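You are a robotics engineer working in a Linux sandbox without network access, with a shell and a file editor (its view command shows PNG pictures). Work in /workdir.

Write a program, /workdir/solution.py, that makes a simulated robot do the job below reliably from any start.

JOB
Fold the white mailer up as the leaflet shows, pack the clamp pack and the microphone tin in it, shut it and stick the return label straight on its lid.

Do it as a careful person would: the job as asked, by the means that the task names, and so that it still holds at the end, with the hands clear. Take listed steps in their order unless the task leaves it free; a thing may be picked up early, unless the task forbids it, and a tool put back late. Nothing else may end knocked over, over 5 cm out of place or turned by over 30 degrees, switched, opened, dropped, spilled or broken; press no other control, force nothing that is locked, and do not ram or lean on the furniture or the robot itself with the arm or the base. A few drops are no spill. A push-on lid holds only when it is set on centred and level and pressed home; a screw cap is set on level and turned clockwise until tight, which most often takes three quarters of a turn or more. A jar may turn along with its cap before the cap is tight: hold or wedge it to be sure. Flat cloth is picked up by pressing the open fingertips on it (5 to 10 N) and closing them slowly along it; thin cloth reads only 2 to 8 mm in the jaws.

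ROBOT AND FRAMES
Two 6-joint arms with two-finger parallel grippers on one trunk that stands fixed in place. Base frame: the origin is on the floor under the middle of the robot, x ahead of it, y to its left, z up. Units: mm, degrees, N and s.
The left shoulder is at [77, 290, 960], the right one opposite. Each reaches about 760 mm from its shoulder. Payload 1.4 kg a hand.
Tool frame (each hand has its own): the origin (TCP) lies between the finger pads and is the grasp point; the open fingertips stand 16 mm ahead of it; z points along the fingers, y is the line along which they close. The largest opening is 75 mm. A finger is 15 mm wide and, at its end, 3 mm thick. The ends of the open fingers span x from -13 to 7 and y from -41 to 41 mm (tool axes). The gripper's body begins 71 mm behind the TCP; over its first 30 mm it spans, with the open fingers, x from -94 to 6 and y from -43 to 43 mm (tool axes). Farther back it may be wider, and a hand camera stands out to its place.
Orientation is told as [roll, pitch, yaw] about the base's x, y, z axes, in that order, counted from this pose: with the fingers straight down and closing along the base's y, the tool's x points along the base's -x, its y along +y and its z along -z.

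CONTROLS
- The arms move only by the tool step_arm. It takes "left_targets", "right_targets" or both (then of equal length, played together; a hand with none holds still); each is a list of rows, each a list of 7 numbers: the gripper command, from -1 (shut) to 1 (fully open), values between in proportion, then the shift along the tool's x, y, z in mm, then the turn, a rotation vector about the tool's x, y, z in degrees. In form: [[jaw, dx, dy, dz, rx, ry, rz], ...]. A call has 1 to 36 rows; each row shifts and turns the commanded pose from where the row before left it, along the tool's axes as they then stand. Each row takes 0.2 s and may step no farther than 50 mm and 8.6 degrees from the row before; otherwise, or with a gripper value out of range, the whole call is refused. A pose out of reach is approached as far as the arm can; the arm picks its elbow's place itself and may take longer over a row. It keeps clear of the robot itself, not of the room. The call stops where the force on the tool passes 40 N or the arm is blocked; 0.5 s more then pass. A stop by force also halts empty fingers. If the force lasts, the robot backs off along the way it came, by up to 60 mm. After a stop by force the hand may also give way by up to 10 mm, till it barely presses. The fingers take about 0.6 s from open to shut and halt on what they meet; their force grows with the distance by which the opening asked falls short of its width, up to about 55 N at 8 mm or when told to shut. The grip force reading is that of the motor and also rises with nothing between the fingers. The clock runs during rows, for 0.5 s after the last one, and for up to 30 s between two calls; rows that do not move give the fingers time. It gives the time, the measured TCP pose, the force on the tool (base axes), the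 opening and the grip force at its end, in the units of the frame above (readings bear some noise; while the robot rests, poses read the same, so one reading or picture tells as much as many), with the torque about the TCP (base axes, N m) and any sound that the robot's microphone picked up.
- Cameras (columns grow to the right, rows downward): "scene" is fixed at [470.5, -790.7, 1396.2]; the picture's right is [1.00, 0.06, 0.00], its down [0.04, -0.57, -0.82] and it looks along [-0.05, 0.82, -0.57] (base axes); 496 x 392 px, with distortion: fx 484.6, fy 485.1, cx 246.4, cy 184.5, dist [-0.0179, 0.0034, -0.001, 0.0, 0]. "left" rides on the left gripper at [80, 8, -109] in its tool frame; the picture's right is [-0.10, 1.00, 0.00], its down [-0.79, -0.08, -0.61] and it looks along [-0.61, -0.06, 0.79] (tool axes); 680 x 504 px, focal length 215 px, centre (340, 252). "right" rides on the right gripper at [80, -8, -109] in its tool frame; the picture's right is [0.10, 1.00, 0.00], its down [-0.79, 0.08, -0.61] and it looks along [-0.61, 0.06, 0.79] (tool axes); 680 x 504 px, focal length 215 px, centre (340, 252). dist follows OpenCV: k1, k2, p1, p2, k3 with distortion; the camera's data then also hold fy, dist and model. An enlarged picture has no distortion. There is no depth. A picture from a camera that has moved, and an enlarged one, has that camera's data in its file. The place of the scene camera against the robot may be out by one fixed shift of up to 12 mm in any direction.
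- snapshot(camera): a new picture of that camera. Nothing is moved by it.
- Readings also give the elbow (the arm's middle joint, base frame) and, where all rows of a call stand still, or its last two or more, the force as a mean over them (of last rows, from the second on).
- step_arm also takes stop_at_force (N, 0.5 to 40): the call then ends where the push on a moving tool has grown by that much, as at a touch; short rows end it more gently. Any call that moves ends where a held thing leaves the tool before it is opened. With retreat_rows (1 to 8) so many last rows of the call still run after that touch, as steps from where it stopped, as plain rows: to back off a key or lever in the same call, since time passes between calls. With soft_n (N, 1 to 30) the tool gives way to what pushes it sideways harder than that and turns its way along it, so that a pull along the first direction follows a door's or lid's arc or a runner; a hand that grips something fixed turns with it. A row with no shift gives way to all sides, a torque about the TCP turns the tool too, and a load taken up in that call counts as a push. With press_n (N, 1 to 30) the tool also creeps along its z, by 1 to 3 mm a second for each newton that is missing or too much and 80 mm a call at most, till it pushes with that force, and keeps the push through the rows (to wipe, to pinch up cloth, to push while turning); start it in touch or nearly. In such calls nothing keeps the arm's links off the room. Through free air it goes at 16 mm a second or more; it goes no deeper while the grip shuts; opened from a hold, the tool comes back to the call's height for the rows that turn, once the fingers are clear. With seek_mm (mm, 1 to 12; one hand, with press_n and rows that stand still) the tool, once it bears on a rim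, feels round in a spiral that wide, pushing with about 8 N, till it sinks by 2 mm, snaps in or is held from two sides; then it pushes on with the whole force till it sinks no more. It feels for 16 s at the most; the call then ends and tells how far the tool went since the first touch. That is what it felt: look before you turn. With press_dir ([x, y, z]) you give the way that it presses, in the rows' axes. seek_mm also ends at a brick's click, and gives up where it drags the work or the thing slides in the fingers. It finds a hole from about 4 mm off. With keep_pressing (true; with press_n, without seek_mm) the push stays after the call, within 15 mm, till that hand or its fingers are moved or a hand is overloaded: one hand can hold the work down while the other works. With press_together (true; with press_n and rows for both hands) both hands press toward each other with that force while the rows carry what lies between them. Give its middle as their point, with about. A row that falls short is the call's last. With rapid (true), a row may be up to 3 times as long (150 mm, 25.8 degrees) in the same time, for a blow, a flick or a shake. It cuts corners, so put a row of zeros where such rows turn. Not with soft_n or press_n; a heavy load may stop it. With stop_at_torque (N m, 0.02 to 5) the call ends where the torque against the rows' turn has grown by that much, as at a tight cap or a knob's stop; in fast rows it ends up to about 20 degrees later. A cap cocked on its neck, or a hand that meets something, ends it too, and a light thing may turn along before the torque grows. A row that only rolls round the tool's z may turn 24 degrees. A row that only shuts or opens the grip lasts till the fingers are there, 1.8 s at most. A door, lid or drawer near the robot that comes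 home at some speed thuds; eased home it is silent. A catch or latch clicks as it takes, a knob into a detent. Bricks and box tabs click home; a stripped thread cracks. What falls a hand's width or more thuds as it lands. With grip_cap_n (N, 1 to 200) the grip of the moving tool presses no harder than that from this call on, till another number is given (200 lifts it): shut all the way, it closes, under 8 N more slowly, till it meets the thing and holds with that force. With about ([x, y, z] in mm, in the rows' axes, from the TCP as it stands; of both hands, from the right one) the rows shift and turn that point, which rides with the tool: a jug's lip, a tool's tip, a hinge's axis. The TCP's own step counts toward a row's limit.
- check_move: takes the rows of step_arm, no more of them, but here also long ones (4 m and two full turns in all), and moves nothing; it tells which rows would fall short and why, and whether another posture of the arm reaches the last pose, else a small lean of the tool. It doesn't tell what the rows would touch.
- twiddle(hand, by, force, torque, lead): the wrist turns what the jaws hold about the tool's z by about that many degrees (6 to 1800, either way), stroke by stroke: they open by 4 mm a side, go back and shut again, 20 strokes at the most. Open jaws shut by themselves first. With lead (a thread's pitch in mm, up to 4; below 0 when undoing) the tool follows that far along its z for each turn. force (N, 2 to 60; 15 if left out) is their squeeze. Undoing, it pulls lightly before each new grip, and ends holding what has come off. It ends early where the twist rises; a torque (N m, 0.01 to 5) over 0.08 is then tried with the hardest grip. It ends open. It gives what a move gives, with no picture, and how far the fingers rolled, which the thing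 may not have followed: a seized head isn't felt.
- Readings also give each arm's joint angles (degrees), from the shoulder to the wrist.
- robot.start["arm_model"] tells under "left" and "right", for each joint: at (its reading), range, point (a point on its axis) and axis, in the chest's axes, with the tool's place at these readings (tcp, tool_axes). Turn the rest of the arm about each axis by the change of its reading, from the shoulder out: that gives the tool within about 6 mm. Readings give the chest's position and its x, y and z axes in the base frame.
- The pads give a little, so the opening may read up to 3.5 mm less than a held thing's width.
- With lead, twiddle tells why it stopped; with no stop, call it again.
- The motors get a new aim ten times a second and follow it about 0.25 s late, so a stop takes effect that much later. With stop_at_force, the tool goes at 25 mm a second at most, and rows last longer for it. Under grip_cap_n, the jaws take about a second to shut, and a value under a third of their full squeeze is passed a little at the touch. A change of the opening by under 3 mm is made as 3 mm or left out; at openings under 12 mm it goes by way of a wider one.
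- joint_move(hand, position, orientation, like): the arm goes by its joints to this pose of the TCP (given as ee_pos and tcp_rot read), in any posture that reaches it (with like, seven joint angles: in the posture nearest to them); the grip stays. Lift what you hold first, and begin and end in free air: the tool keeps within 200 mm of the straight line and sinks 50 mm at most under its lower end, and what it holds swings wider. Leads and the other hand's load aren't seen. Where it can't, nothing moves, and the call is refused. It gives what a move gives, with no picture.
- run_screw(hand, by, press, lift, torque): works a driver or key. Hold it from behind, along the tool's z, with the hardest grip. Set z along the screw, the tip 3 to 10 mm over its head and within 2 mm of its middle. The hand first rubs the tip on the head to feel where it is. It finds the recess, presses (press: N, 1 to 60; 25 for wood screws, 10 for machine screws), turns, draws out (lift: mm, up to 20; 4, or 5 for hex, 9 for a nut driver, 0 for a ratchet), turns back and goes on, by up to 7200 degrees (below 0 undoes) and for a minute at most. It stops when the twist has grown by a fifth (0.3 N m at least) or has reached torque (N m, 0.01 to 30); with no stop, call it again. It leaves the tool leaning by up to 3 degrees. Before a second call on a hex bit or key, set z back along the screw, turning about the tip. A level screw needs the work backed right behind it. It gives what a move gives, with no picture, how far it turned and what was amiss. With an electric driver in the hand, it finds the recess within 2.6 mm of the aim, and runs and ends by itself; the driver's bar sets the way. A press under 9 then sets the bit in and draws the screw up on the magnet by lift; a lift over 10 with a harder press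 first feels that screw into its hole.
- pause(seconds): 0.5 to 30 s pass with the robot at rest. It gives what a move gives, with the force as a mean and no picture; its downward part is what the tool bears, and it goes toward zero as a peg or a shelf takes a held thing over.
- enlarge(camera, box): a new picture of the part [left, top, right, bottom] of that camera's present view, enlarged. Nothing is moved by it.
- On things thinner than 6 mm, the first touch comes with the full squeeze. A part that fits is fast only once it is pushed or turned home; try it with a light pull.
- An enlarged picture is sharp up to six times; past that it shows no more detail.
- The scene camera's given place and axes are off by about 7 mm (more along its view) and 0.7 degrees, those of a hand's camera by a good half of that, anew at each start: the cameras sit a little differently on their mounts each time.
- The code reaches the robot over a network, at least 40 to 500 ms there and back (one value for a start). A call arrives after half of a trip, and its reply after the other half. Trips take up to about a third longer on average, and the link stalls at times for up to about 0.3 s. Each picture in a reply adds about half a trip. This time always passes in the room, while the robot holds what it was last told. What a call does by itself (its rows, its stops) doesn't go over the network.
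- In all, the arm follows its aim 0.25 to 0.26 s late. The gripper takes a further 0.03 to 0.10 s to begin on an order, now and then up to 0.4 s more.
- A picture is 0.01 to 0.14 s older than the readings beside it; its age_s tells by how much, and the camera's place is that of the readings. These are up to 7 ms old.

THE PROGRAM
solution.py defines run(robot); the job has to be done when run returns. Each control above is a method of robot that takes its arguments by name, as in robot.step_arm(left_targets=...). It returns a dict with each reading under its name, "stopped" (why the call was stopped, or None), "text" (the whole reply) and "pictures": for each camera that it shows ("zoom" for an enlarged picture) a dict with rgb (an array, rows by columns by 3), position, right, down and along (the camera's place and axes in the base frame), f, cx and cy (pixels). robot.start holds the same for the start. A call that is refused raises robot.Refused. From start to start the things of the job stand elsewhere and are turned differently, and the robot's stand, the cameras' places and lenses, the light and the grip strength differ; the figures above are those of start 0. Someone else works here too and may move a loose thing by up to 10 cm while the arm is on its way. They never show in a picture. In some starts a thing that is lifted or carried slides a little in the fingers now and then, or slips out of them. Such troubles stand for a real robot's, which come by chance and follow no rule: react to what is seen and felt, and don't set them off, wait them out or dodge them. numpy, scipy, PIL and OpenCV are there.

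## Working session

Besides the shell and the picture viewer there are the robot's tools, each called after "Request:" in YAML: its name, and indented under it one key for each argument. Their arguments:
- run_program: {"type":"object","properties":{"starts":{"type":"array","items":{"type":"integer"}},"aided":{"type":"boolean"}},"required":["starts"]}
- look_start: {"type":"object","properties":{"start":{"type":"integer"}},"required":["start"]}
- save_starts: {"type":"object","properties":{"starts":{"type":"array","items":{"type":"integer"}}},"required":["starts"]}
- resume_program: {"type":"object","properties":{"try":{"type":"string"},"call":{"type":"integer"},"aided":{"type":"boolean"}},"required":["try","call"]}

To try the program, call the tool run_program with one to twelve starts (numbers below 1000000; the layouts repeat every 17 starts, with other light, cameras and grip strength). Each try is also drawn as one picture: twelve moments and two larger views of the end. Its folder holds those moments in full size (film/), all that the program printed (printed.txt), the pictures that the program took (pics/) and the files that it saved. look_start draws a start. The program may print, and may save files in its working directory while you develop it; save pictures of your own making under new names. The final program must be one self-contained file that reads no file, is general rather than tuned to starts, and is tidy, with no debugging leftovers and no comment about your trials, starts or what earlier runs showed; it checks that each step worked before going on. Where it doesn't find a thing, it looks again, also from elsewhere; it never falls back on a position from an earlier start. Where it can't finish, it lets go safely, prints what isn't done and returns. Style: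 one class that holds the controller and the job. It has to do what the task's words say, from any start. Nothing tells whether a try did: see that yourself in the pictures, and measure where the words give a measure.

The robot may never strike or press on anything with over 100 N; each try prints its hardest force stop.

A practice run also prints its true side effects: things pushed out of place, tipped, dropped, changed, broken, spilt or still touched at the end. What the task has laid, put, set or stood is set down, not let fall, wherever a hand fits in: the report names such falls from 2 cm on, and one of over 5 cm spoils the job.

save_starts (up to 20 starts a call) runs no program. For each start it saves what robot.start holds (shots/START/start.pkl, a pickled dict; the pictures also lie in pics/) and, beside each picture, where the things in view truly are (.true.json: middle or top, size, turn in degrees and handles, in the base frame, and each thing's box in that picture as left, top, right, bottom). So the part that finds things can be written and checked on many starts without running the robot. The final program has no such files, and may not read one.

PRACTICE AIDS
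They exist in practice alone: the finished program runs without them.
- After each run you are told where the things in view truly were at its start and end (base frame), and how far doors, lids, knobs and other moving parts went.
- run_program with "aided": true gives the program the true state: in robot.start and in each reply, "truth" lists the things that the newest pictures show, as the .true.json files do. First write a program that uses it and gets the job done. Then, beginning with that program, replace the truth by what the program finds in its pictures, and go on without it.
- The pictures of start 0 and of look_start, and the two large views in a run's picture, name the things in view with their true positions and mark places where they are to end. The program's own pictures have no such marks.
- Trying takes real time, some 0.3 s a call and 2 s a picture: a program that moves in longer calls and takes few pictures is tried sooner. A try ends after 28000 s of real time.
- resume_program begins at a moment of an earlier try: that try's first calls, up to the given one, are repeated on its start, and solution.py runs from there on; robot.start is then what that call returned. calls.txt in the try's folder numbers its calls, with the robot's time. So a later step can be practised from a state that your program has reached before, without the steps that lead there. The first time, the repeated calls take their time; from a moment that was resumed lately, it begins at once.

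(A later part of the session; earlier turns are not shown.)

Request:
run_program:
  starts: [205,209,220,212,213,215,216,217]
  aided: true

```text
start 205: the program ran to its end; ended at 1025 s after 653 calls; force stops 0; side effects: none; picture: runs/111_start205/film.png
truly, at the start (base frame, mm): white mailer middle [376.0, 15.0, 741.0], turned -129.0 degrees; clamp pack middle [419.0, 340.0, 752.0], turned 113.0 degrees; white mailer inside top [379.0, 12.0, 743.0], turned -129.0 degrees; microphone tin middle [328.0, 309.0, 752.0], turned 109.0 degrees; return label middle [354.0, -299.0, 815.0], turned -92.0 degrees; white mailer right outer wall middle [305.0, -72.0, 741.0], turned to -0.0 degrees (shut 90.0, open 0.0); white mailer right wall top middle [285.0, -97.0, 741.0], turned to -0.0 degrees (shut 90.0, open 0.0); white mailer right back ear middle [372.0, -114.0, 741.0], turned to 0.0 degrees (shut 90.0, open 0.0); loan tray middle [373.0, 324.0, 744.0], turned 109.0 degrees; white mailer right inner wall middle [266.0, -121.0, 741.0], turned to -0.0 degrees (shut 90.0, open 0.0); white mailer right front ear middle [250.0, -15.0, 741.0], turned to -0.0 degrees (shut 90.0, open 0.0); white mailer back wall middle [438.0, -36.0, 741.0], turned to -0.0 degrees (shut 90.0, open 0.0); white mailer right lid wing middle [441.0, -157.0, 741.0], turned to 0.0 degrees (shut 90.0, open 0.0); white mailer left front ear middle [379.0, 144.0, 741.0], turned to -0.0 degrees (shut 90.0, open 0.0); white mailer front wall middle [314.0, 65.0, 741.0], turned to 0.0 degrees (shut 90.0, open 0.0); white mailer lid middle [499.0, -85.0, 741.0], turned to -0.0 degrees (shut 90.0, open 0.0)
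truly, at the end (base frame, mm): white mailer middle [389.0, 55.0, 741.0], turned -84.0 degrees; clamp pack middle [388.0, 34.0, 751.0], turned 92.0 degrees; white mailer inside top [393.0, 56.0, 743.0], turned -84.0 degrees; microphone tin middle [392.0, 87.0, 751.0], turned 103.0 degrees; return label middle [391.0, 59.0, 798.0], turned -83.0 degrees; label feeder middle [395.0, -301.0, 777.0], turned -92.0 degrees; loan tray middle [373.0, 324.0, 744.0], turned 109.0 degrees; white mailer left wall top middle [381.0, 135.0, 799.0], turned to 81.6 degrees (shut 90.0, open 0.0); white mailer left front ear middle [351.0, 132.0, 769.0], turned to 89.4 degrees (shut 90.0, open 0.0); white mailer left outer wall middle [380.0, 138.0, 770.0], turned to 89.6 degrees (shut 90.0, open 0.0); white mailer left inner wall middle [381.0, 131.0, 772.0], turned to 97.6 degrees (shut 90.0, open 0.0); white mailer left lid wing middle [383.0, 127.0, 776.0], turned to 91.2 degrees (shut 90.0, open 0.0); white mailer right wall top middle [398.0, -24.0, 799.0], turned to 78.3 degrees (shut 90.0, open 0.0); white mailer lid middle [390.0, 55.0, 796.0], turned to 91.5 degrees (shut 90.0, open 0.0); white mailer right front ear middle [369.0, -27.0, 769.0], turned to 89.5 degrees (shut 90.0, open 0.0); white mailer front wall middle [338.0, 50.0, 770.0], turned to 89.3 degrees (shut 90.0, open 0.0)
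truly, parts that move: white mailer right outer wall turns from 90 (shut) to 0 (open) degrees: -0 at the start, -0 to 90.5 on the way, 89.6 at the end; white mailer right wall top turns from 90 (shut) to 0 (open) degrees: -0 at the start, -0 to 99.1 on the way, 78.3 at the end; white mailer right back ear turns from 90 (shut) to 0 (open) degrees: 0 at the start, 0 to 172 on the way, 89.5 at the end; white mailer right inner wall turns from 90 (shut) to 0 (open) degrees: -0 at the start, -0 to 102.6 on the way, 100.8 at the end; white mailer right front ear turns from 90 (shut) to 0 (open) degrees: -0 at the start, -77.4 to 172 on the way, 89.5 at the end; white mailer back wall turns from 90 (shut) to 0 (open) degrees: -0 at the start, -0.3 to 91.4 on the way, 91.2 at the end; white mailer right lid wing turns from 90 (shut) to 0 (open) degrees: 0 at the start, 0 to 172 on the way, 90.9 at the end; white mailer left front ear turns from 90 (shut) to 0 (open) degrees: -0 at the start, -77.4 to 172 on the way, 89.4 at the end

start 209: the program ran to its end; ended at 1142 s after 714 calls; force stops 0; side effects: none; picture: runs/111_start209/film.png
truly, at the start (base frame, mm): white mailer middle [481.0, -60.0, 741.0], turned -90.0 degrees; clamp pack middle [450.0, 314.0, 752.0], turned -139.0 degrees; white mailer inside top [485.0, -60.0, 743.0], turned -90.0 degrees; microphone tin middle [507.0, 237.0, 752.0], turned -143.0 degrees; return label middle [531.0, -323.0, 815.0], turned -118.0 degrees; white mailer right front ear middle [403.0, -163.0, 741.0], turned to -0.0 degrees (shut 90.0, open 0.0); white mailer front wall middle [402.0, -60.0, 741.0], turned to 0.0 degrees (shut 90.0, open 0.0); white mailer right outer wall middle [481.0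, -172.0, 741.0], turned to -0.0 degrees (shut 90.0, open 0.0); white mailer right wall top middle [481.0, -204.0, 741.0], turned to -0.0 degrees (shut 90.0, open 0.0); white mailer right inner wall middle [481.0, -235.0, 741.0], turned to -0.0 degrees (shut 90.0, open 0.0); white mailer right back ear middle [560.0, -162.0, 741.0], turned to 0.0 degrees (shut 90.0, open 0.0); white mailer left front ear middle [403.0, 42.0, 741.0], turned to -0.0 degrees (shut 90.0, open 0.0); white mailer back wall middle [562.0, -60.0, 741.0], turned to -0.0 degrees (shut 90.0, open 0.0); label feeder middle [567.0, -342.0, 777.0], turned -118.0 degrees; white mailer left outer wall middle [481.0, 52.0, 741.0], turned to -0.0 degrees (shut 90.0, open 0.0); white mailer right lid wing middle [640.0, -153.0, 741.0], turned to 0.0 degrees (shut 90.0, open 0.0)
truly, at the end (base frame, mm): white mailer middle [410.0, 64.0, 741.0], turned -82.0 degrees; clamp pack middle [411.0, 34.0, 751.0], turned -169.0 degrees; white mailer inside top [414.0, 65.0, 743.0], turned -82.0 degrees; microphone tin middle [398.0, 95.0, 751.0], turned -126.0 degrees; return label middle [414.0, 69.0, 798.0], turned -80.0 degrees; white mailer left wall top middle [398.0, 144.0, 799.0], turned to 81.1 degrees (shut 90.0, open 0.0); white mailer left front ear middle [369.0, 140.0, 769.0], turned to 89.4 degrees (shut 90.0, open 0.0); white mailer left outer wall middle [398.0, 147.0, 770.0], turned to 89.6 degrees (shut 90.0, open 0.0); white mailer left inner wall middle [399.0, 140.0, 772.0], turned to 98.1 degrees (shut 90.0, open 0.0); white mailer left lid wing middle [400.0, 136.0, 776.0], turned to 91.0 degrees (shut 90.0, open 0.0); loan tray middle [478.0, 276.0, 744.0], turned -143.0 degrees;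 label feeder middle [567.0, -342.0, 777.0], turned -118.0 degrees; white mailer front wall middle [358.0, 57.0, 770.0], turned to 89.3 degrees (shut 90.0, open 0.0); white mailer lid middle [410.0, 65.0, 796.0], turned to 91.5 degrees (shut 90.0, open 0.0); white mailer tuck flap middle [361.0, 57.0, 769.0], turned to 88.0 degrees (shut 90.0, open 0.0); white mailer right wall top middle [421.0, -15.0, 799.0], turned to 82.1 degrees (shut 90.0, open 0.0)
truly, parts that move: white mailer right front ear turns from 90 (shut) to 0 (open) degrees: -0 at the start, -76.9 to 172 on the way, 89.4 at the end; white mailer front wall turns from 90 (shut) to 0 (open) degrees: 0 at the start, 0 to 160.6 on the way, 89.3 at the end; white mailer right outer wall turns from 90 (shut) to 0 (open) degrees: -0 at the start, -0 to 90.5 on the way, 89.6 at the end; white mailer right wall top turns from 90 (shut) to 0 (open) degrees: -0 at the start, -0 to 99.1 on the way, 82.1 at the end; white mailer right inner wall turns from 90 (shut) to 0 (open) degrees: -0 at the start, -0 to 99.9 on the way, 97.1 at the end; white mailer right back ear turns from 90 (shut) to 0 (open) degrees: 0 at the start, 0 to 172 on the way, 89.5 at the end; white mailer left front ear turns from 90 (shut) to 0 (open) degrees: -0 at the start, -76.9 to 172 on the way, 89.4 at the end; white mailer back wall turns from 90 (shut) to 0 (open) degrees: -0 at the start, -0.2 to 91.4 on the way, 91.2 at the end
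trouble: the clamp pack has slipped out of the fingers
trouble: the flap does not go into the mailer

start 220: the program ran to its end; ended at 1208 s after 773 calls; force stops 1, the hardest at 40 N; side effects: none; picture: runs/111_start220/film.png
truly, at the start (base frame, mm): white mailer middle [272.0, 2.0, 741.0], turned -67.0 degrees; clamp pack middle [346.0, 419.0, 752.0], turned 162.0 degrees; white mailer inside top [276.0, 4.0, 743.0], turned -67.0 degrees; microphone tin middle [310.0, 330.0, 752.0], turned 158.0 degrees; return label middle [298.0, -301.0, 815.0], turned -88.0 degrees; white mailer front wall middle [199.0, -29.0, 741.0], turned to 0.0 degrees (shut 90.0, open 0.0); white mailer right outer wall middle [317.0, -101.0, 741.0], turned to -0.0 degrees (shut 90.0, open 0.0); white mailer right front ear middle [241.0, -123.0, 741.0], turned to -0.0 degrees (shut 90.0, open 0.0); white mailer right wall top middle [329.0, -130.0, 741.0], turned to -0.0 degrees (shut 90.0, open 0.0); white mailer back wall middle [346.0, 34.0, 741.0], turned to -0.0 degrees (shut 90.0, open 0.0); white mailer right back ear middle [385.0, -60.0, 741.0], turned to 0.0 degrees (shut 90.0, open 0.0); white mailer right inner wall middle [342.0, -158.0, 741.0], turned to -0.0 degrees (shut 90.0, open 0.0); white mailer left front ear middle [159.0, 65.0, 741.0], turned to -0.0 degrees (shut 90.0, open 0.0); white mailer left outer wall middle [228.0, 105.0, 741.0], turned to -0.0 degrees (shut 90.0, open 0.0); white mailer left back ear middle [304.0, 127.0, 741.0], turned to 0.0 degrees (shut 90.0, open 0.0); white mailer lid middle [418.0, 65.0, 741.0], turned to -0.0 degrees (shut 90.0, open 0.0)
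truly, at the end (base frame, mm): white mailer middle [409.0, 47.0, 741.0], turned -83.0 degrees; clamp pack middle [406.0, 16.0, 751.0], turned -172.0 degrees; microphone tin middle [398.0, 74.0, 751.0], turned 112.0 degrees; return label middle [409.0, 49.0, 798.0], turned -82.0 degrees; label feeder middle [340.0, -299.0, 777.0], turned -88.0 degrees; loan tray middle [331.0, 374.0, 744.0], turned 158.0 degrees; white mailer left wall top middle [400.0, 127.0, 799.0], turned to 82.7 degrees (shut 90.0, open 0.0); white mailer left front ear middle [371.0, 123.0, 769.0], turned to 89.4 degrees (shut 90.0, open 0.0); white mailer left outer wall middle [399.0, 130.0, 770.0], turned to 89.6 degrees (shut 90.0, open 0.0); white mailer left inner wall middle [400.0, 123.0, 772.0], turned to 96.5 degrees (shut 90.0, open 0.0); white mailer left lid wing middle [402.0, 118.0, 776.0], turned to 91.5 degrees (shut 90.0, open 0.0); white mailer lid middle [410.0, 47.0, 796.0], turned to 91.5 degrees (shut 90.0, open 0.0); white mailer front wall middle [358.0, 41.0, 770.0], turned to 89.3 degrees (shut 90.0, open 0.0); white mailer tuck flap middle [361.0, 42.0, 769.0], turned to 88.0 degrees (shut 90.0, open 0.0); white mailer right wall top middle [419.0, -32.0, 799.0], turned to 76.5 degrees (shut 90.0, open 0.0); white mailer right front ear middle [390.0, -36.0, 769.0], turned to 89.5 degrees (shut 90.0, open 0.0)
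truly, parts that move: white mailer front wall turns from 90 (shut) to 0 (open) degrees: 0 at the start, 0 to 161.7 on the way, 89.3 at the end; white mailer right outer wall turns from 90 (shut) to 0 (open) degrees: -0 at the start, -0 to 90.5 on the way, 89.7 at the end; white mailer right front ear turns from 90 (shut) to 0 (open) degrees: -0 at the start, -78.9 to 172 on the way, 89.5 at the end; white mailer right wall top turns from 90 (shut) to 0 (open) degrees: -0 at the start, -0.1 to 99.1 on the way, 76.5 at the end; white mailer back wall turns from 90 (shut) to 0 (open) degrees: -0 at the start, -0.1 to 91.4 on the way, 91.2 at the end; white mailer right back ear turns from 90 (shut) to 0 (open) degrees: 0 at the start, 0 to 172 on the way, 89.5 at the end; white mailer right inner wall turns from 90 (shut) to 0 (open) degrees: -0 at the start, -0 to 105.7 on the way, 102.5 at the end; white mailer left front ear turns from 90 (shut) to 0 (open) degrees: -0 at the start, -78.9 to 172 on the way, 89.4 at the end
trouble: stopped in row 2 (right hand): the force on the tool passed its limit at 40 N (the readings are from after the stop); the commanded pose is now the measured one

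start 212: the program ran to its end; ended at 1146 s after 695 calls; force stops 0; side effects: none; picture: runs/111_start212/film.png
truly, at the start (base frame, mm): white mailer middle [306.0, 10.0, 741.0], turned -85.0 degrees; clamp pack middle [387.0, 330.0, 752.0], turned -139.0 degrees; white mailer inside top [310.0, 10.0, 743.0], turned -85.0 degrees; microphone tin middle [444.0, 253.0, 752.0], turned -143.0 degrees; return label middle [311.0, -373.0, 815.0], turned -111.0 degrees; white mailer right front ear middle [237.0, -99.0, 741.0], turned to -0.0 degrees (shut 90.0, open 0.0); white mailer right outer wall middle [316.0, -102.0, 741.0], turned to -0.0 degrees (shut 90.0, open 0.0); white mailer front wall middle [226.0, 3.0, 741.0], turned to 0.0 degrees (shut 90.0, open 0.0); white mailer right wall top middle [318.0, -134.0, 741.0], turned to -0.0 degrees (shut 90.0, open 0.0); white mailer right inner wall middle [321.0, -165.0, 741.0], turned to -0.0 degrees (shut 90.0, open 0.0); white mailer right back ear middle [393.0, -85.0, 741.0], turned to 0.0 degrees (shut 90.0, open 0.0); white mailer back wall middle [386.0, 17.0, 741.0], turned to -0.0 degrees (shut 90.0, open 0.0); white mailer left wall top middle [293.0, 153.0, 741.0], turned to -0.0 degrees (shut 90.0, open 0.0); white mailer left outer wall middle [296.0, 121.0, 741.0], turned to -0.0 degrees (shut 90.0, open 0.0); white mailer left inner wall middle [290.0, 184.0, 741.0], turned to -0.0 degrees (shut 90.0, open 0.0); white mailer left front ear middle [219.0, 105.0, 741.0], turned to -0.0 degrees (shut 90.0, open 0.0)
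truly, at the end (base frame, mm): white mailer middle [391.0, 44.0, 741.0], turned -83.0 degrees; clamp pack middle [392.0, 13.0, 751.0], turned -171.0 degrees; white mailer inside top [395.0, 44.0, 743.0], turned -83.0 degrees; microphone tin middle [376.0, 72.0, 751.0], turned -128.0 degrees; return label middle [393.0, 50.0, 798.0], turned -81.0 degrees; label feeder middle [349.0, -388.0, 777.0], turned -111.0 degrees; loan tray middle [416.0, 292.0, 744.0], turned -143.0 degrees; white mailer left wall top middle [381.0, 123.0, 799.0], turned to 81.6 degrees (shut 90.0, open 0.0); white mailer left front ear middle [351.0, 119.0, 769.0], turned to 89.4 degrees (shut 90.0, open 0.0); white mailer left outer wall middle [380.0, 127.0, 770.0], turned to 89.6 degrees (shut 90.0, open 0.0); white mailer left inner wall middle [381.0, 119.0, 772.0], turned to 97.6 degrees (shut 90.0, open 0.0); white mailer left lid wing middle [383.0, 115.0, 776.0], turned to 91.0 degrees (shut 90.0, open 0.0); white mailer lid middle [391.0, 44.0, 796.0], turned to 91.5 degrees (shut 90.0, open 0.0); white mailer front wall middle [339.0, 37.0, 770.0], turned to 89.3 degrees (shut 90.0, open 0.0); white mailer tuck flap middle [342.0, 37.0, 769.0], turned to 88.0 degrees (shut 90.0, open 0.0); white mailer right wall top middle [401.0, -36.0, 799.0], turned to 82.5 degrees (shut 90.0, open 0.0)
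truly, parts that move: white mailer right front ear turns from 90 (shut) to 0 (open) degrees: -0 at the start, -78.1 to 172 on the way, 89.4 at the end; white mailer right outer wall turns from 90 (shut) to 0 (open) degrees: -0 at the start, -0 to 90.5 on the way, 89.6 at the end; white mailer front wall turns from 90 (shut) to 0 (open) degrees: 0 at the start, 0 to 161 on the way, 89.3 at the end; white mailer right wall top turns from 90 (shut) to 0 (open) degrees: -0 at the start, -0 to 99.2 on the way, 82.5 at the end; white mailer right inner wall turns from 90 (shut) to 0 (open) degrees: -0 at the start, -0 to 109.6 on the way, 96.7 at the end; white mailer right back ear turns from 90 (shut) to 0 (open) degrees: 0 at the start, 0 to 172 on the way, 89.5 at the end; white mailer back wall turns from 90 (shut) to 0 (open) degrees: -0 at the start, -1.2 to 91.4 on the way, 91.2 at the end; white mailer left wall top turns from 90 (shut) to 0 (open) degrees: -0 at the start, -0 to 99.1 on the way, 81.6 at the end

start 213: the program ran to its end; ended at 1102 s after 651 calls; force stops 0; side effects: none; picture: runs/111_start213/film.png
truly, at the start (base frame, mm): white mailer middle [403.0, -72.0, 741.0], turned -35.0 degrees; clamp pack middle [454.0, 357.0, 752.0], turned -155.0 degrees; white mailer inside top [406.0, -69.0, 743.0], turned -35.0 degrees; microphone tin middle [489.0, 268.0, 752.0], turned -159.0 degrees; return label middle [431.0, -337.0, 815.0], turned -98.0 degrees; label feeder middle [471.0, -342.0, 777.0], turned -98.0 degrees; loan tray middle [472.0, 312.0, 744.0], turned -159.0 degrees; white mailer right front ear middle [442.0, -195.0, 741.0], turned to -0.0 degrees (shut 90.0, open 0.0); white mailer front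 wall middle [358.0, -137.0, 741.0], turned to 0.0 degrees (shut 90.0, open 0.0)
truly, at the end (base frame, mm): white mailer middle [383.0, 43.0, 741.0], turned -89.0 degrees; clamp pack middle [381.0, 16.0, 751.0], turned 179.0 degrees; white mailer inside top [387.0, 43.0, 743.0], turned -89.0 degrees; microphone tin middle [379.0, 75.0, 751.0], turned -154.0 degrees; return label middle [385.0, 47.0, 798.0], turned -89.0 degrees; label feeder middle [471.0, -342.0, 777.0], turned -98.0 degrees; white mailer left wall top middle [382.0, 123.0, 799.0], turned to 79.2 degrees (shut 90.0, open 0.0); white mailer left front ear middle [353.0, 123.0, 769.0], turned to 89.5 degrees (shut 90.0, open 0.0); white mailer left outer wall middle [382.0, 127.0, 770.0], turned to 89.6 degrees (shut 90.0, open 0.0); white mailer left inner wall middle [383.0, 120.0, 772.0], turned to 99.9 degrees (shut 90.0, open 0.0); white mailer left lid wing middle [384.0, 114.0, 776.0], turned to 91.8 degrees (shut 90.0, open 0.0); loan tray middle [472.0, 312.0, 744.0], turned -159.0 degrees; white mailer right wall top middle [384.0, -37.0, 799.0], turned to 82.0 degrees (shut 90.0, open 0.0); white mailer front wall middle [332.0, 43.0, 770.0], turned to 89.3 degrees (shut 90.0, open 0.0); white mailer lid middle [384.0, 43.0, 796.0], turned to 91.5 degrees (shut 90.0, open 0.0); white mailer tuck flap middle [335.0, 43.0, 769.0], turned to 88.0 degrees (shut 90.0, open 0.0)
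truly, parts that move: white mailer right front ear turns from 90 (shut) to 0 (open) degrees: -0 at the start, -78.9 to 172 on the way, 89.4 at the end; white mailer front wall turns from 90 (shut) to 0 (open) degrees: 0 at the start, 0 to 161.6 on the way, 89.3 at the end; white mailer left lid wing turns from 90 (shut) to 0 (open) degrees: 0 at the start, 0 to 172 on the way, 91.8 at the end; white mailer left back ear turns from 90 (shut) to 0 (open) degrees: 0 at the start, 0 to 170.7 on the way, 89.5 at the end; white mailer left inner wall turns from 90 (shut) to 0 (open) degrees: -0 at the start, -0 to 108.9 on the way, 99.9 at the end; white mailer left wall top turns from 90 (shut) to 0 (open) degrees: -0 at the start, -0 to 98.8 on the way, 79.2 at the end; white mailer left outer wall turns from 90 (shut) to 0 (open) degrees: -0 at the start, -0.1 to 90.5 on the way, 89.6 at the end; white mailer tuck flap turns from 90 (shut) to 0 (open) degrees: -0 at the start, -0 to 120.7 on the way, 88 at the end

start 215: the program ran to its end; ended at 1044 s after 679 calls; force stops 0; side effects: none; picture: runs/111_start215/film.png
truly, at the start (base frame, mm): white mailer middle [311.0, -12.0, 741.0], turned -81.0 degrees; clamp pack middle [278.0, 298.0, 752.0], turned -55.0 degrees; white mailer inside top [315.0, -12.0, 743.0], turned -81.0 degrees; microphone tin middle [361.0, 347.0, 752.0], turned -59.0 degrees; return label middle [330.0, -316.0, 815.0], turned -122.0 degrees; white mailer front wall middle [232.0, -25.0, 741.0], turned to 0.0 degrees (shut 90.0, open 0.0); white mailer right front ear middle [249.0, -126.0, 741.0], turned to -0.0 degrees (shut 90.0, open 0.0); white mailer right outer wall middle [328.0, -123.0, 741.0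], turned to -0.0 degrees (shut 90.0, open 0.0); white mailer left front ear middle [218.0, 77.0, 741.0], turned to -0.0 degrees (shut 90.0, open 0.0); white mailer back wall middle [390.0, 0.0, 741.0], turned to -0.0 degrees (shut 90.0, open 0.0); white mailer right wall top middle [333.0, -155.0, 741.0], turned to -0.0 degrees (shut 90.0, open 0.0); white mailer left outer wall middle [294.0, 98.0, 741.0], turned to -0.0 degrees (shut 90.0, open 0.0); white mailer right back ear middle [404.0, -102.0, 741.0], turned to 0.0 degrees (shut 90.0, open 0.0); white mailer right inner wall middle [338.0, -185.0, 741.0], turned to -0.0 degrees (shut 90.0, open 0.0); white mailer left wall top middle [289.0, 130.0, 741.0], turned to -0.0 degrees (shut 90.0, open 0.0); white mailer left back ear middle [373.0, 101.0, 741.0], turned to 0.0 degrees (shut 90.0, open 0.0)
truly, at the end (base frame, mm): white mailer middle [392.0, 44.0, 741.0], turned -87.0 degrees; clamp pack middle [392.0, 14.0, 751.0], turned 2.0 degrees; white mailer inside top [396.0, 45.0, 743.0], turned -87.0 degrees; microphone tin middle [389.0, 72.0, 751.0], turned -67.0 degrees; return label middle [390.0, 45.0, 798.0], turned -88.0 degrees; label feeder middle [364.0, -338.0, 777.0], turned -122.0 degrees; loan tray middle [319.0, 322.0, 744.0], turned -59.0 degrees; white mailer left wall top middle [389.0, 125.0, 799.0], turned to 80.2 degrees (shut 90.0, open 0.0); white mailer left front ear middle [359.0, 123.0, 769.0], turned to 89.4 degrees (shut 90.0, open 0.0); white mailer left outer wall middle [389.0, 128.0, 770.0], turned to 89.6 degrees (shut 90.0, open 0.0); white mailer left inner wall middle [389.0, 121.0, 772.0], turned to 98.9 degrees (shut 90.0, open 0.0); white mailer left lid wing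 middle [390.0, 116.0, 776.0], turned to 91.2 degrees (shut 90.0, open 0.0); white mailer front wall middle [341.0, 42.0, 770.0], turned to 89.3 degrees (shut 90.0, open 0.0); white mailer lid middle [393.0, 45.0, 796.0], turned to 91.5 degrees (shut 90.0, open 0.0); white mailer tuck flap middle [344.0, 42.0, 769.0], turned to 88.0 degrees (shut 90.0, open 0.0); white mailer right wall top middle [396.0, -36.0, 799.0], turned to 82.3 degrees (shut 90.0, open 0.0)
truly, parts that move: white mailer front wall turns from 90 (shut) to 0 (open) degrees: 0 at the start, 0 to 161.7 on the way, 89.3 at the end; white mailer right front ear turns from 90 (shut) to 0 (open) degrees: -0 at the start, -78.9 to 172 on the way, 89.4 at the end; white mailer right outer wall turns from 90 (shut) to 0 (open) degrees: -0 at the start, -0 to 90.5 on the way, 89.6 at the end; white mailer left front ear turns from 90 (shut) to 0 (open) degrees: -0 at the start, -78.9 to 172 on the way, 89.4 at the end; white mailer back wall turns from 90 (shut) to 0 (open) degrees: -0 at the start, -0.1 to 91.3 on the way, 91.2 at the end; white mailer right wall top turns from 90 (shut) to 0 (open) degrees: -0 at the start, -0 to 99.4 on the way, 82.3 at the end; white mailer left outer wall turns from 90 (shut) to 0 (open) degrees: -0 at the start, -0 to 90.5 on the way, 89.6 at the end; white mailer right back ear turns from 90 (shut) to 0 (open) degrees: 0 at the start, 0 to 172 on the way, 89.5 at the end

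start 216: the program ran to its end; ended at 1076 s after 694 calls; force stops 0; side effects: none; picture: runs/111_start216/film.png
truly, at the start (base frame, mm): white mailer middle [379.0, 10.0, 741.0], turned -55.0 degrees; clamp pack middle [443.0, 332.0, 752.0], turned 57.0 degrees; white mailer inside top [382.0, 12.0, 743.0], turned -55.0 degrees; microphone tin middle [366.0, 389.0, 752.0], turned 53.0 degrees; return label middle [355.0, -312.0, 815.0], turned -97.0 degrees; white mailer left inner wall middle [278.0, 153.0, 741.0], turned to -0.0 degrees (shut 90.0, open 0.0); label feeder middle [396.0, -316.0, 777.0], turned -97.0 degrees; white mailer left back ear middle [384.0, 139.0, 741.0], turned to 0.0 degrees (shut 90.0, open 0.0); white mailer left wall top middle [296.0, 127.0, 741.0], turned to -0.0 degrees (shut 90.0, open 0.0); white mailer left outer wall middle [314.0, 101.0, 741.0], turned to -0.0 degrees (shut 90.0, open 0.0); white mailer left lid wing middle [455.0, 177.0, 741.0], turned to 0.0 degrees (shut 90.0, open 0.0); loan tray middle [404.0, 360.0, 744.0], turned 53.0 degrees; white mailer left front ear middle [256.0, 48.0, 741.0], turned to -0.0 degrees (shut 90.0, open 0.0); white mailer back wall middle [444.0, 56.0, 741.0], turned to -0.0 degrees (shut 90.0, open 0.0); white mailer lid middle [508.0, 101.0, 741.0], turned to -0.0 degrees (shut 90.0, open 0.0); white mailer tuck flap middle [570.0, 144.0, 741.0], turned to -0.0 degrees (shut 90.0, open 0.0)
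truly, at the end (base frame, mm): white mailer middle [396.0, 34.0, 741.0], turned -88.0 degrees; clamp pack middle [391.0, 4.0, 751.0], turned 5.0 degrees; white mailer inside top [400.0, 34.0, 743.0], turned -88.0 degrees; microphone tin middle [389.0, 64.0, 751.0], turned 39.0 degrees; return label middle [395.0, 33.0, 798.0], turned -86.0 degrees; label feeder middle [396.0, -316.0, 777.0], turned -97.0 degrees; loan tray middle [404.0, 360.0, 744.0], turned 53.0 degrees; white mailer left wall top middle [393.0, 114.0, 799.0], turned to 80.5 degrees (shut 90.0, open 0.0); white mailer left front ear middle [364.0, 113.0, 769.0], turned to 89.4 degrees (shut 90.0, open 0.0); white mailer left outer wall middle [393.0, 117.0, 770.0], turned to 89.6 degrees (shut 90.0, open 0.0); white mailer left inner wall middle [393.0, 110.0, 772.0], turned to 98.7 degrees (shut 90.0, open 0.0); white mailer left lid wing middle [395.0, 106.0, 776.0], turned to 90.8 degrees (shut 90.0, open 0.0); white mailer lid middle [397.0, 34.0, 796.0], turned to 91.5 degrees (shut 90.0, open 0.0); white mailer right wall top middle [400.0, -46.0, 799.0], turned to 82.5 degrees (shut 90.0, open 0.0); white mailer front wall middle [345.0, 32.0, 770.0], turned to 89.3 degrees (shut 90.0, open 0.0); white mailer tuck flap middle [348.0, 32.0, 769.0], turned to 88.0 degrees (shut 90.0, open 0.0)
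truly, parts that move: white mailer left inner wall turns from 90 (shut) to 0 (open) degrees: -0 at the start, -0 to 106.3 on the way, 98.7 at the end; white mailer left back ear turns from 90 (shut) to 0 (open) degrees: 0 at the start, 0 to 169.5 on the way, 89.5 at the end; white mailer left wall top turns from 90 (shut) to 0 (open) degrees: -0 at the start, -0 to 98.8 on the way, 80.5 at the end; white mailer left outer wall turns from 90 (shut) to 0 (open) degrees: -0 at the start, -0 to 90.5 on the way, 89.6 at the end; white mailer left lid wing turns from 90 (shut) to 0 (open) degrees: 0 at the start, -1.5 to 172 on the way, 90.8 at the end; white mailer left front ear turns from 90 (shut) to 0 (open) degrees: -0 at the start, -78.9 to 172 on the way, 89.4 at the end; white mailer back wall turns from 90 (shut) to 0 (open) degrees: -0 at the start, -0.1 to 91.3 on the way, 91.2 at the end; white mailer lid turns from 90 (shut) to 0 (open) degrees: -0 at the start, -9.6 to 91.5 on the way, 91.5 at the end
trouble: the fingers missed the card
trouble: the flap does not go into the mailer

start 217: the program ran to its end; ended at 1079 s after 648 calls; force stops 0; side effects: none; picture: runs/111_start217/film.png
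truly, at the start (base frame, mm): white mailer middle [373.0, -50.0, 741.0], turned -129.0 degrees; clamp pack middle [485.0, 287.0, 752.0], turned 93.0 degrees; white mailer inside top [377.0, -53.0, 743.0], turned -129.0 degrees; microphone tin middle [389.0, 289.0, 752.0], turned 89.0 degrees; return label middle [417.0, -395.0, 815.0], turned -69.0 degrees; white mailer right outer wall middle [303.0, -137.0, 741.0], turned to -0.0 degrees (shut 90.0, open 0.0); white mailer right wall top middle [282.0, -162.0, 741.0], turned to -0.0 degrees (shut 90.0, open 0.0); white mailer right inner wall middle [263.0, -186.0, 741.0], turned to -0.0 degrees (shut 90.0, open 0.0); white mailer right back ear middle [370.0, -179.0, 741.0], turned to 0.0 degrees (shut 90.0, open 0.0); white mailer right front ear middle [248.0, -80.0, 741.0], turned to -0.0 degrees (shut 90.0, open 0.0); white mailer back wall middle [436.0, -101.0, 741.0], turned to -0.0 degrees (shut 90.0, open 0.0); white mailer front wall middle [312.0, 0.0, 741.0], turned to 0.0 degrees (shut 90.0, open 0.0); white mailer right lid wing middle [438.0, -222.0, 741.0], turned to 0.0 degrees (shut 90.0, open 0.0); white mailer lid middle [496.0, -150.0, 741.0], turned to -0.0 degrees (shut 90.0, open 0.0); white mailer left outer wall middle [444.0, 37.0, 741.0], turned to -0.0 degrees (shut 90.0, open 0.0); white mailer left back ear middle [499.0, -21.0, 741.0], turned to 0.0 degrees (shut 90.0, open 0.0)
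truly, at the end (base frame, mm): white mailer middle [399.0, 44.0, 741.0], turned -85.0 degrees; clamp pack middle [398.0, 18.0, 751.0], turned 89.0 degrees; microphone tin middle [400.0, 73.0, 751.0], turned 102.0 degrees; return label middle [400.0, 47.0, 798.0], turned -85.0 degrees; label feeder middle [455.0, -380.0, 777.0], turned -69.0 degrees; white mailer left wall top middle [392.0, 123.0, 799.0], turned to 81.4 degrees (shut 90.0, open 0.0); loan tray middle [437.0, 288.0, 744.0], turned 89.0 degrees; white mailer left front ear middle [363.0, 121.0, 769.0], turned to 89.5 degrees (shut 90.0, open 0.0); white mailer left outer wall middle [392.0, 127.0, 770.0], turned to 89.6 degrees (shut 90.0, open 0.0); white mailer left inner wall middle [392.0, 120.0, 772.0], turned to 97.8 degrees (shut 90.0, open 0.0); white mailer left lid wing middle [394.0, 115.0, 776.0], turned to 91.8 degrees (shut 90.0, open 0.0); white mailer right wall top middle [406.0, -36.0, 799.0], turned to 83.0 degrees (shut 90.0, open 0.0); white mailer lid middle [399.0, 44.0, 796.0], turned to 91.5 degrees (shut 90.0, open 0.0); white mailer front wall middle [347.0, 39.0, 770.0], turned to 89.3 degrees (shut 90.0, open 0.0); white mailer tuck flap middle [350.0, 39.0, 769.0], turned to 88.0 degrees (shut 90.0, open 0.0); white mailer right front ear middle [376.0, -39.0, 769.0], turned to 89.4 degrees (shut 90.0, open 0.0)
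truly, parts that move: white mailer right outer wall turns from 90 (shut) to 0 (open) degrees: -0 at the start, -0 to 90.5 on the way, 89.5 at the end; white mailer right wall top turns from 90 (shut) to 0 (open) degrees: -0 at the start, -0 to 98.8 on the way, 83 at the end; white mailer right inner wall turns from 90 (shut) to 0 (open) degrees: -0 at the start, -0 to 99.9 on the way, 96.2 at the end; white mailer right back ear turns from 90 (shut) to 0 (open) degrees: 0 at the start, 0 to 172 on the way, 89.5 at the end; white mailer right front ear turns from 90 (shut) to 0 (open) degrees: -0 at the start, -78.9 to 172 on the way, 89.4 at the end; white mailer back wall turns from 90 (shut) to 0 (open) degrees: -0 at the start, -0.4 to 91.4 on the way, 91.2 at the end; white mailer front wall turns from 90 (shut) to 0 (open) degrees: 0 at the start, 0 to 161.7 on the way, 89.3 at the end; white mailer right lid wing turns from 90 (shut) to 0 (open) degrees: 0 at the start, 0 to 172 on the way, 91.1 at the end
```

```bash
cd /workdir; python3 sumr.py 111
```

```text
== 205 (layout 1) front front RFE LFE LBE LBE RBE RBE back LO RO LW LW RW RW flap lid | minq 0.18 | last call 651
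    323   see q0.36 moved 6 err 7,-2,-0
    packed clamp pack 0.75 [ -7.1 -16.1  20. ]
    packed microphone tin 0.66 [ 7.4 19.  20. ]
    566   see q0.30 moved 3 err 2,-4,0 lid=69/66 flap=98/117
    held 0.39 -70 30 -5 -2
    609   see q0.44 moved 7 err -0,6,-1
    on lid 0.184 1.1740716
    on lid 0.183 -1.5197179
== 209 (layout 5) front front RFE LFE LBE LBE RBE RBE back LO RO LW LW RW RW flap lid lid | minq 0.09 | last call 712
    333   see q0.17 moved 9 err -1,2,1 Lo=80/89
    407 trouble in put_in: the clamp pack has slipped out of the fingers
    packed clamp pack 0.23 [-20.5  18.5  20. ]
    packed clamp pack 0.73 [ -5.2 -28.4  20. ]
    packed microphone tin 0.80 [-7.5 18.  20. ]
    584   see q0.27 moved 3 err -3,0,1 lid=47/45 flap=61/108
    584 trouble in shut: the flap does not go into the mailer
    628   see q0.33 moved 14 err -7,-8,2 lid=55/54 flap=109/113
    631   see q0.30 moved 19 err -12,-10,2 lid=56/58 flap=107/112
    634   see q0.39 moved 7 err -0,1,2 lid=63/63 flap=99/109
    636   see q0.33 moved 9 err -0,-6,2 lid=71/67 flap=93/105
    held 0.41 -70 27 -1 -1
    on lid 0.140 1.2611357
    on lid 0.134 2.253091
== 212 (layout 8) front front RFE LFE LBE LBE RBE RBE RBE back LO RO LW LW RW RW flap lid lid | minq 0.16 | last call 693
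    289   see q0.42 moved 25 err 1,7,0 RBe=-2
    293   see q0.41 moved 4 err -1,10,1
    packed clamp pack 0.76 [ -7.7 -25.4  20. ]
    packed microphone tin 0.82 [-4.8 23.9 20. ]
    582   see q0.27 moved 10 err -3,-7,0 lid=52/49 flap=110/112
    held 0.40 -70 27 -2 -2
    on lid 0.188 4.6631227
    on lid 0.187 5.3955326
== 213 (layout 9) front front RFE LFE LBE LBE RBE RBE back LO RO LW LW RW RW flap lid | minq 0.12 | last call 649
    250   see q0.41 moved 2 err -0,-6,-1
    330   see q0.22 moved 7 err -1,1,-1 Lo=80/89
    packed clamp pack 0.67 [ -6. -24.  20.]
    packed microphone tin 0.82 [-4.9 22.4 20. ]
    568   see q0.28 moved 18 err -12,-13,0 lid=45/52 flap=113/117
    570   see q0.21 moved 5 err -2,-6,-3 lid=45/55 flap=116/115
    574   see q0.35 moved 5 err -0,-2,-1 lid=68/69 flap=97/110
    held 0.38 -70 27 -5 -2
    on lid 0.188 0.47345763
    on lid 0.188 0.95396817
== 215 (layout 11) front front RFE LFE LBE LBE RBE RBE back LO RO LW LW RW RW flap lid | minq 0.16 | last call 677
    310   see q0.48 moved 9 err 4,-6,-1
    packed clamp pack 0.76 [ -6.6 -22.3  20. ]
    packed microphone tin 0.85 [-2.8 22.5 20. ]
    580   see q0.30 moved 13 err -7,-7,0 lid=51/52 flap=110/113
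    582   see q0.30 moved 9 err -3,-6,-0 lid=55/54 flap=117/118
    586   see q0.29 moved 4 err 0,-3,0 lid=92/62 flap=104/118
    held 0.40 -70 34 -12 -2
    633   see q0.43 moved 6 err -1,7,1
    on lid 0.190 -1.0342244
    on lid 0.188 -0.169306
== 216 (layout 12) front front RFE LFE LBE LBE RBE RBE back LO RO LW LW RW RW flap lid lid | minq 0.17 | last call 692
    298   see q0.45 moved 6 err 4,-6,0
    packed clamp pack 0.75 [-10.6 -19.4  20. ]
    packed microphone tin 0.85 [-4.6 18.  20. ]
    436 trouble in wing: the fingers missed the card
    556   see q0.20 moved 4 err 3,1,-0 lid=46/41 flap=67/108
    556 trouble in shut: the flap does not go into the mailer
    608   see q0.40 moved 6 err -0,-1,1 lid=74/72 flap=94/103
    held 0.41 -70 33 -4 -3
    on lid 0.179 1.7451828
    on lid 0.176 1.9265074
== 217 (layout 13) front front RFE LFE LBE LBE RBE RBE back LO RO LW LW RW RW flap lid | minq 0.17 | last call 646
    packed clamp pack 0.76 [ -5.9 -16.1  20. ]
    packed microphone tin 0.61 [ 4.8 20.7 20. ]
    560   see q0.22 moved 8 err 0,-7,-0 lid=30/28 flap=128/128
    572   see q0.29 moved 6 err 1,-3,0 lid=66/64 flap=99/124
    held 0.41 -70 36 -7 -2
    604   see q0.41 moved 5 err -0,6,0
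    on lid 0.175 1.2550886
    on lid 0.173 1.8074721
== 220 (layout 16) front front RFE LFE LBE LBE RBE RBE back LO LO LO RO LW LW RW RW flap lid | minq 0.19 | last call 771
    167 trouble in prise_front: stopped in row 2 (right hand): the force on the tool passed its limit at 40 N (the readings are from after the stop)
    dodge right 3
    dodge left 3
    packed clamp pack 0.72 [-10.1 -25.1  20. ]
    packed microphone tin 0.85 [-9.9 21.3 20. ]
    672   see q0.30 moved 5 err -4,1,1 lid=45/45 flap=135/114
    674   see q0.29 moved 3 err -2,3,0 lid=49/48 flap=129/115
    676   see q0.30 moved 2 err -1,1,1 lid=54/52 flap=135/115
    680   see q0.35 moved 9 err -8,1,1 lid=53/57 flap=114/114
    682   see q0.30 moved 17 err -13,-7,1 lid=56/60 flap=110/113
    686   see q0.38 moved 1 err 1,2,1 lid=68/65 flap=100/112
    held 0.42 -70 34 -1 -1
    729   see q0.44 moved 7 err 1,6,1
    on lid 0.199 1.5598128
    on lid 0.198 2.156852
```

```bash
cd /workdir; cat ll.sh lg.py; for k in 209 216 212; do echo == $k; ./ll.sh 111_start$k 'block' 150 | grep -E 'see|lid |trouble|pinched|taken|> ' | sed -E 's/ (F|B|LFe|RFe|LBe|RBe|Lo|Ro|Lt|Rt|Li|Ri|Lw|Rw)=[-0-9]+//g' | cut -c1-130 | head -42; done
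```

```text
#!/bin/bash
# ll.sh RUN_startK [from-regex]: compact shut log
sed -n "/${2:-.}/,\$p" runs/$1*/lines.txt | sed -E 's/ F=[0-9]+ B=[0-9]+//; s/ (LFe|RFe|LBe|RBe|Lo|Ro|Lt|Rt|Li|Ri|Lw|Rw|B|F)=-?[0-9]+//g; /^ *[0-9]+    \. /s/ (lid|flap)=.*//' | cut -c1-${3:-150}
import sys,glob,re
# lg.py RUN a b [width]: log lines between calls
d=sorted(glob.glob('/workdir/runs/'+sys.argv[1]) or glob.glob('/workdir/runs/'+sys.argv[1]+'*'))[-1]; a,b=int(sys.argv[2]),int(sys.argv[3]); c=0; w=int(sys.argv[4]) if len(sys.argv)>4 else 220
prev={}
for l in open(d+'/lines.txt'):
    m=re.match(r'[\s!]*(\d+) ',l); c=int(m.group(1)) if m else c
    if a<=c<=b:
        if '  see' not in l:
            def f(m):
                k,v=m.group(1),int(m.group(2)); same=abs(prev.get(k,0)-v)<=2; prev[k]=v if not same else prev.get(k,v)
                return '' if same else m.group(0)
            l=re.sub(r' (\w+)=(-?\d+)(?![\d/])',f,l)
        print(l.rstrip().replace('out of reach, approached as far as the arm can','short').replace('; the commanded pose is now the measured one','')[:w])
== 209
569   see q0.32 moved 4 err -3,-1,1 
580 pinched R(3,0,132) d(21,-0,-13) r(-1,-4,-0) F(-6,-2,4) w38 lid=34 flap=90 |box 0,1,1 y1 t0
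581   see q0.24 moved 5 err -4,1,0 lid=33/34 flap=90/90
581 lid 20 R(-2,-0,132) d(21,-0,-13) r(-1,-4,-0) F(-6,-2,4) w38 lid=34 flap=90 |box -4,1,1 y0 t0
584   see q0.27 moved 3 err -3,0,1 lid=47/45 flap=61/108
584 lid 30 R(-10,-1,115) d(28,-0,-3) r(-0,-7,-1) F(-1,-0,5) w35 lid=45 flap=108 |box -3,0,1 y1 t0
584 trouble in shut: the flap does not go into the mailer L(56,7,20) d(-1,-0,-4) r(0,0,-0) F(-1,0,10) w56 R(-10,-1,115) d(28,-0,-3
596   see q0.30 moved 15 err -1,0,0 lid=23/23 flap=64/64
596 > lid @410,48,4 lid=23 flap=64 |box -1,0,1 y0 t0
606   see q0.30 moved 0 err -1,0,-0 
617 pinched R(9,0,128) d(6,-6,-1) r(-1,-1,-0) F(4,3,2) w38 lid=28 flap=109 |box 5,-1,1 y-0 t0
618   see q0.25 moved 8 err -4,-0,-0 lid=27/28 flap=107/109
618 lid 20 R(0,1,128) d(6,-6,-1) r(-1,-1,-0) F(4,3,2) w38 lid=28 flap=109 |box -4,-0,1 y-0 t0
621   see q0.25 moved 4 err 1,-2,-2 lid=39/36 flap=107/106
621 lid 30 R(-6,0,121) d(3,-5,-4) r(-2,-1,-1) F(2,2,3) w38 lid=36 flap=106 |box 1,-2,1 y-2 t0
624   see q0.31 moved 2 err 2,-0,1 lid=51/45 flap=113/114
624 lid 40 R(-14,1,110) d(-2,-5,-5) r(-1,-0,-1) F(2,2,2) w34 lid=45 flap=114 |box 2,-0,1 y1 t0
626   see q0.35 moved 5 err -1,-2,2 lid=52/50 flap=112/113
626 lid 44 R(-21,-1,106) d(-4,-6,-6) r(-2,0,-0) F(2,2,3) w33 lid=50 flap=113 |box -1,-2,1 y2 t0
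628   see q0.33 moved 14 err -7,-8,2 lid=55/54 flap=109/113
628 lid 48 R(-31,-7,101) d(-6,-7,-7) r(-2,1,-0) F(2,2,1) w34 lid=54 flap=113 |box -7,-8,1 y2 t0
631   see q0.30 moved 19 err -12,-10,2 lid=56/58 flap=107/112
631 lid 52 R(-39,-9,97) d(-8,-7,-9) r(-2,2,-0) F(-0,2,-0) w31 lid=58 flap=112 |box -12,-10,1 y2 t0
634   see q0.39 moved 7 err -0,1,2 lid=63/63 flap=99/109
634 lid 56 R(-34,1,92) d(-9,-9,-14) r(-2,2,-0) F(1,2,-0) w28 lid=63 flap=109 |box -0,1,1 y2 t0
636   see q0.33 moved 9 err -0,-6,2 lid=71/67 flap=93/105
636 lid 59 R(-38,-5,87) d(-7,-9,-17) r(-3,2,-0) F(-0,1,3) w28 lid=67 flap=105 |box -0,-6,1 y2 t0
638 taken L(4,44,74) d(0,-2,2) r(-1,0,-0) F(-0,-1,4) w0 lid=72 flap=103 |box -0,-6,1 y2 t0
653   see q0.31 moved 5 err -1,-0,0 lid=92/91 flap=84/88
653 > lid @418,49,6 lid=91 flap=88 |box -1,-0,1 y0 t0
671   see q0.36 moved 3 err -2,3,0 
691   see q0.29 moved 3 err -1,-1,-0 lid=92
   on lid 0.140 1.2611357
712   see q0.31 moved 0 err -2,-1,0 lid=92
   on lid 0.134 2.253091
== 216
541   see q0.32 moved 3 err -1,-1,-0 
552 pinched R(4,3,130) d(9,-12,-17) r(-2,-2,-1) F(-1,2,5) w39 lid=32 flap=98 |box 4,4,1 y1 t0
553   see q0.28 moved 7 err -0,-1,0 lid=32/32 flap=97/98
553 lid 20 R(-0,-2,130) d(9,-12,-17) r(-2,-2,-1) F(-1,2,5) w39 lid=32 flap=98 |box -0,-1,1 y0 t0
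556   see q0.20 moved 4 err 3,1,-0 lid=46/41 flap=67/108
556 lid 30 R(-6,-1,118) d(12,-17,-12) r(-4,-3,-2) F(1,4,4) w35 lid=41 flap=108 |box 3,1,1 y-0 t0
556 trouble in shut: the flap does not go into the mailer L(58,4,19) d(-0,-0,-5) r(-0,-0,0) F(0,-1,10) w56 R(-6,-1,118) d(12,-17,-
568   see q0.36 moved 6 err 1,-1,-0 lid=22/21 flap=62/63
568 > lid @389,44,2 lid=21 flap=63 |box 1,-1,1 y-0 t0
578   see q0.30 moved 2 err -0,0,-0 
589 pinched R(10,0,131) d(4,-4,-7) r(-1,-1,-0) F(2,0,2) w36 lid=24 flap=109 |box 5,-1,1 y-0 t0
590   see q0.27 moved 6 err -1,-2,-0 lid=26/24 flap=108/109
590 lid 20 R(4,-1,131) d(4,-4,-7) r(-1,-1,-0) F(2,0,2) w36 lid=24 flap=109 |box -1,-2,1 y-0 t0
593   see q0.25 moved 1 err 4,-1,-1 lid=41/36 flap=106/106
593 lid 30 R(-4,-1,120) d(5,-4,-5) r(-1,-2,-1) F(2,2,2) w39 lid=36 flap=106 |box 4,-1,1 y-1 t0
596   see q0.27 moved 2 err 4,-2,-0 lid=50/44 flap=113/114
596 lid 40 R(-12,-1,110) d(-0,-5,-6) r(-1,-0,-0) F(2,1,4) w34 lid=44 flap=114 |box 4,-2,1 y-0 t0
598   see q0.35 moved 5 err 1,-3,-0 lid=51/49 flap=112/113
598 lid 44 R(-20,-2,105) d(-2,-6,-6) r(-2,-0,-0) F(1,2,2) w34 lid=49 flap=113 |box 1,-3,1 y-0 t0
600   see q0.37 moved 7 err -1,-4,1 lid=54/53 flap=111/113
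600 lid 48 R(-25,-3,100) d(-4,-7,-6) r(-2,0,-1) F(0,0,1) w34 lid=53 flap=113 |box -1,-4,1 y1 t0
602   see q0.28 moved 2 err 4,-3,-0 lid=61/57 flap=112/112
602 lid 52 R(-23,-1,94) d(-5,-7,-6) r(-1,0,-0) F(2,2,1) w34 lid=57 flap=112 |box 4,-3,1 y-0 t0
604   see q0.32 moved 4 err 1,-2,-0 lid=61/59 flap=111/111
604 lid 56 R(-29,-1,91) d(-5,-8,-8) r(-2,1,-1) F(1,2,-0) w34 lid=59 flap=111 |box 1,-2,1 y-0 t0
606   see q0.38 moved 5 err 0,-2,1 lid=62/61 flap=108/107
606 lid 60 R(-33,-1,90) d(-4,-7,-13) r(-2,1,-0) F(-1,1,4) w34 lid=61 flap=107 |box 0,-2,1 y1 t0
608   see q0.40 moved 6 err -0,-1,1 lid=74/72 flap=94/103
608 lid 64 R(-37,-2,75) d(-2,-6,-10) r(-2,0,-1) F(-1,-0,3) w34 lid=72 flap=103 |box -0,-1,1 y1 t0
610 taken L(4,44,74) d(0,-2,0) r(-1,0,0) F(1,-1,3) w0 lid=73 flap=103 |box 1,-1,1 y1 t0
623   see q0.37 moved 1 err -1,-2,0 lid=92/92 flap=84/88
623 > lid @397,43,3 lid=92 flap=88 |box -1,-2,1 y0 t0
649   see q0.42 moved 6 err -1,4,-0 
670   see q0.37 moved 6 err 1,-1,-0 lid=91
   on lid 0.179 1.7451828
692   see q0.39 moved 1 err -1,-0,-0 lid=92
   on lid 0.176 1.9265074
== 212
563   see q0.31 moved 2 err -2,-1,0 
574 pinched R(4,-1,130) d(17,-2,-11) r(-1,-3,-0) F(-5,-2,4) w38 lid=32 flap=94 |box 4,-0,1 y0 t0
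575   see q0.27 moved 5 err -0,-1,0 lid=33/32 flap=95/94
575 lid 20 R(-1,-1,130) d(17,-1,-11) r(-1,-3,-0) F(-5,-2,4) w38 lid=32 flap=94 |box -0,-1,1 y0 t0
578   see q0.30 moved 6 err -2,-0,0 lid=44/42 flap=109/110
578 lid 30 R(-10,-1,116) d(17,0,-4) r(-0,-4,-1) F(-0,0,3) w35 lid=42 flap=110 |box -2,-0,1 y0 t0
580   see q0.29 moved 6 err -2,-1,1 lid=48/46 flap=111/112
580 lid 34 R(-15,-2,112) d(16,1,0) r(0,-4,-1) F(-1,-1,4) w32 lid=46 flap=112 |box -2,-1,1 y1 t0
582   see q0.27 moved 10 err -3,-7,0 lid=52/49 flap=110/112
582 lid 38 R(-19,-7,109) d(14,1,2) r(0,-3,-1) F(0,1,4) w32 lid=49 flap=112 |box -3,-7,1 y0 t0
584   see q0.28 moved 2 err 2,-1,1 lid=56/52 flap=113/110
584 lid 42 R(-18,-0,104) d(12,1,5) r(0,-3,-1) F(0,0,3) w32 lid=52 flap=110 |box 2,-1,1 y1 t0
586   see q0.35 moved 4 err -0,-1,1 lid=59/56 flap=108/108
586 lid 46 R(-23,-0,101) d(11,1,6) r(1,-3,-1) F(-0,0,2) w32 lid=56 flap=108 |box -0,-1,1 y1 t0
588   see q0.37 moved 8 err -3,-2,2 lid=62/60 flap=105/107
588 lid 50 R(-30,-2,95) d(10,1,7) r(0,-3,-1) F(-1,-0,2) w32 lid=60 flap=107 |box -3,-2,1 y2 t0
590   see q0.37 moved 9 err -5,-0,1 lid=62/64 flap=104/104
590 lid 54 R(-35,-1,90) d(10,1,8) r(1,-3,-1) F(-0,1,1) w32 lid=64 flap=104 |box -5,-0,1 y1 t0
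592   see q0.37 moved 7 err -3,0,1 lid=66/66 flap=99/104
592 lid 57 R(-34,-0,88) d(9,2,8) r(1,-3,-1) F(-0,1,1) w32 lid=66 flap=104 |box -3,0,1 y1 t0
594 taken L(14,44,82) d(-8,-2,-1) r(-0,2,-0) F(-0,1,4) w0 lid=62 flap=104 |box 2,1,1 y1 t0
607   see q0.36 moved 15 err -2,-1,0 lid=66/65 flap=108/104
607 > lid @383,46,7 lid=65 flap=104 |box -2,-1,1 y0 t0
608 taken L(7,44,80) d(-0,-2,0) r(-1,0,-0) F(-1,1,4) w0 lid=65 flap=104 |box -2,-1,1 y0 t0
620   see q0.35 moved 2 err -1,-1,-0 lid=93 flap=84
620 > lid @382,47,8 |box -1,-1,1 y-0 t0
650   see q0.39 moved 3 err -1,2,-0 
671   see q0.32 moved 7 err -1,-4,-0 lid=92
   on lid 0.188 4.6631227
693   see q0.36 moved 4 err -2,-1,-0 lid=92
   on lid 0.187 5.3955326
```

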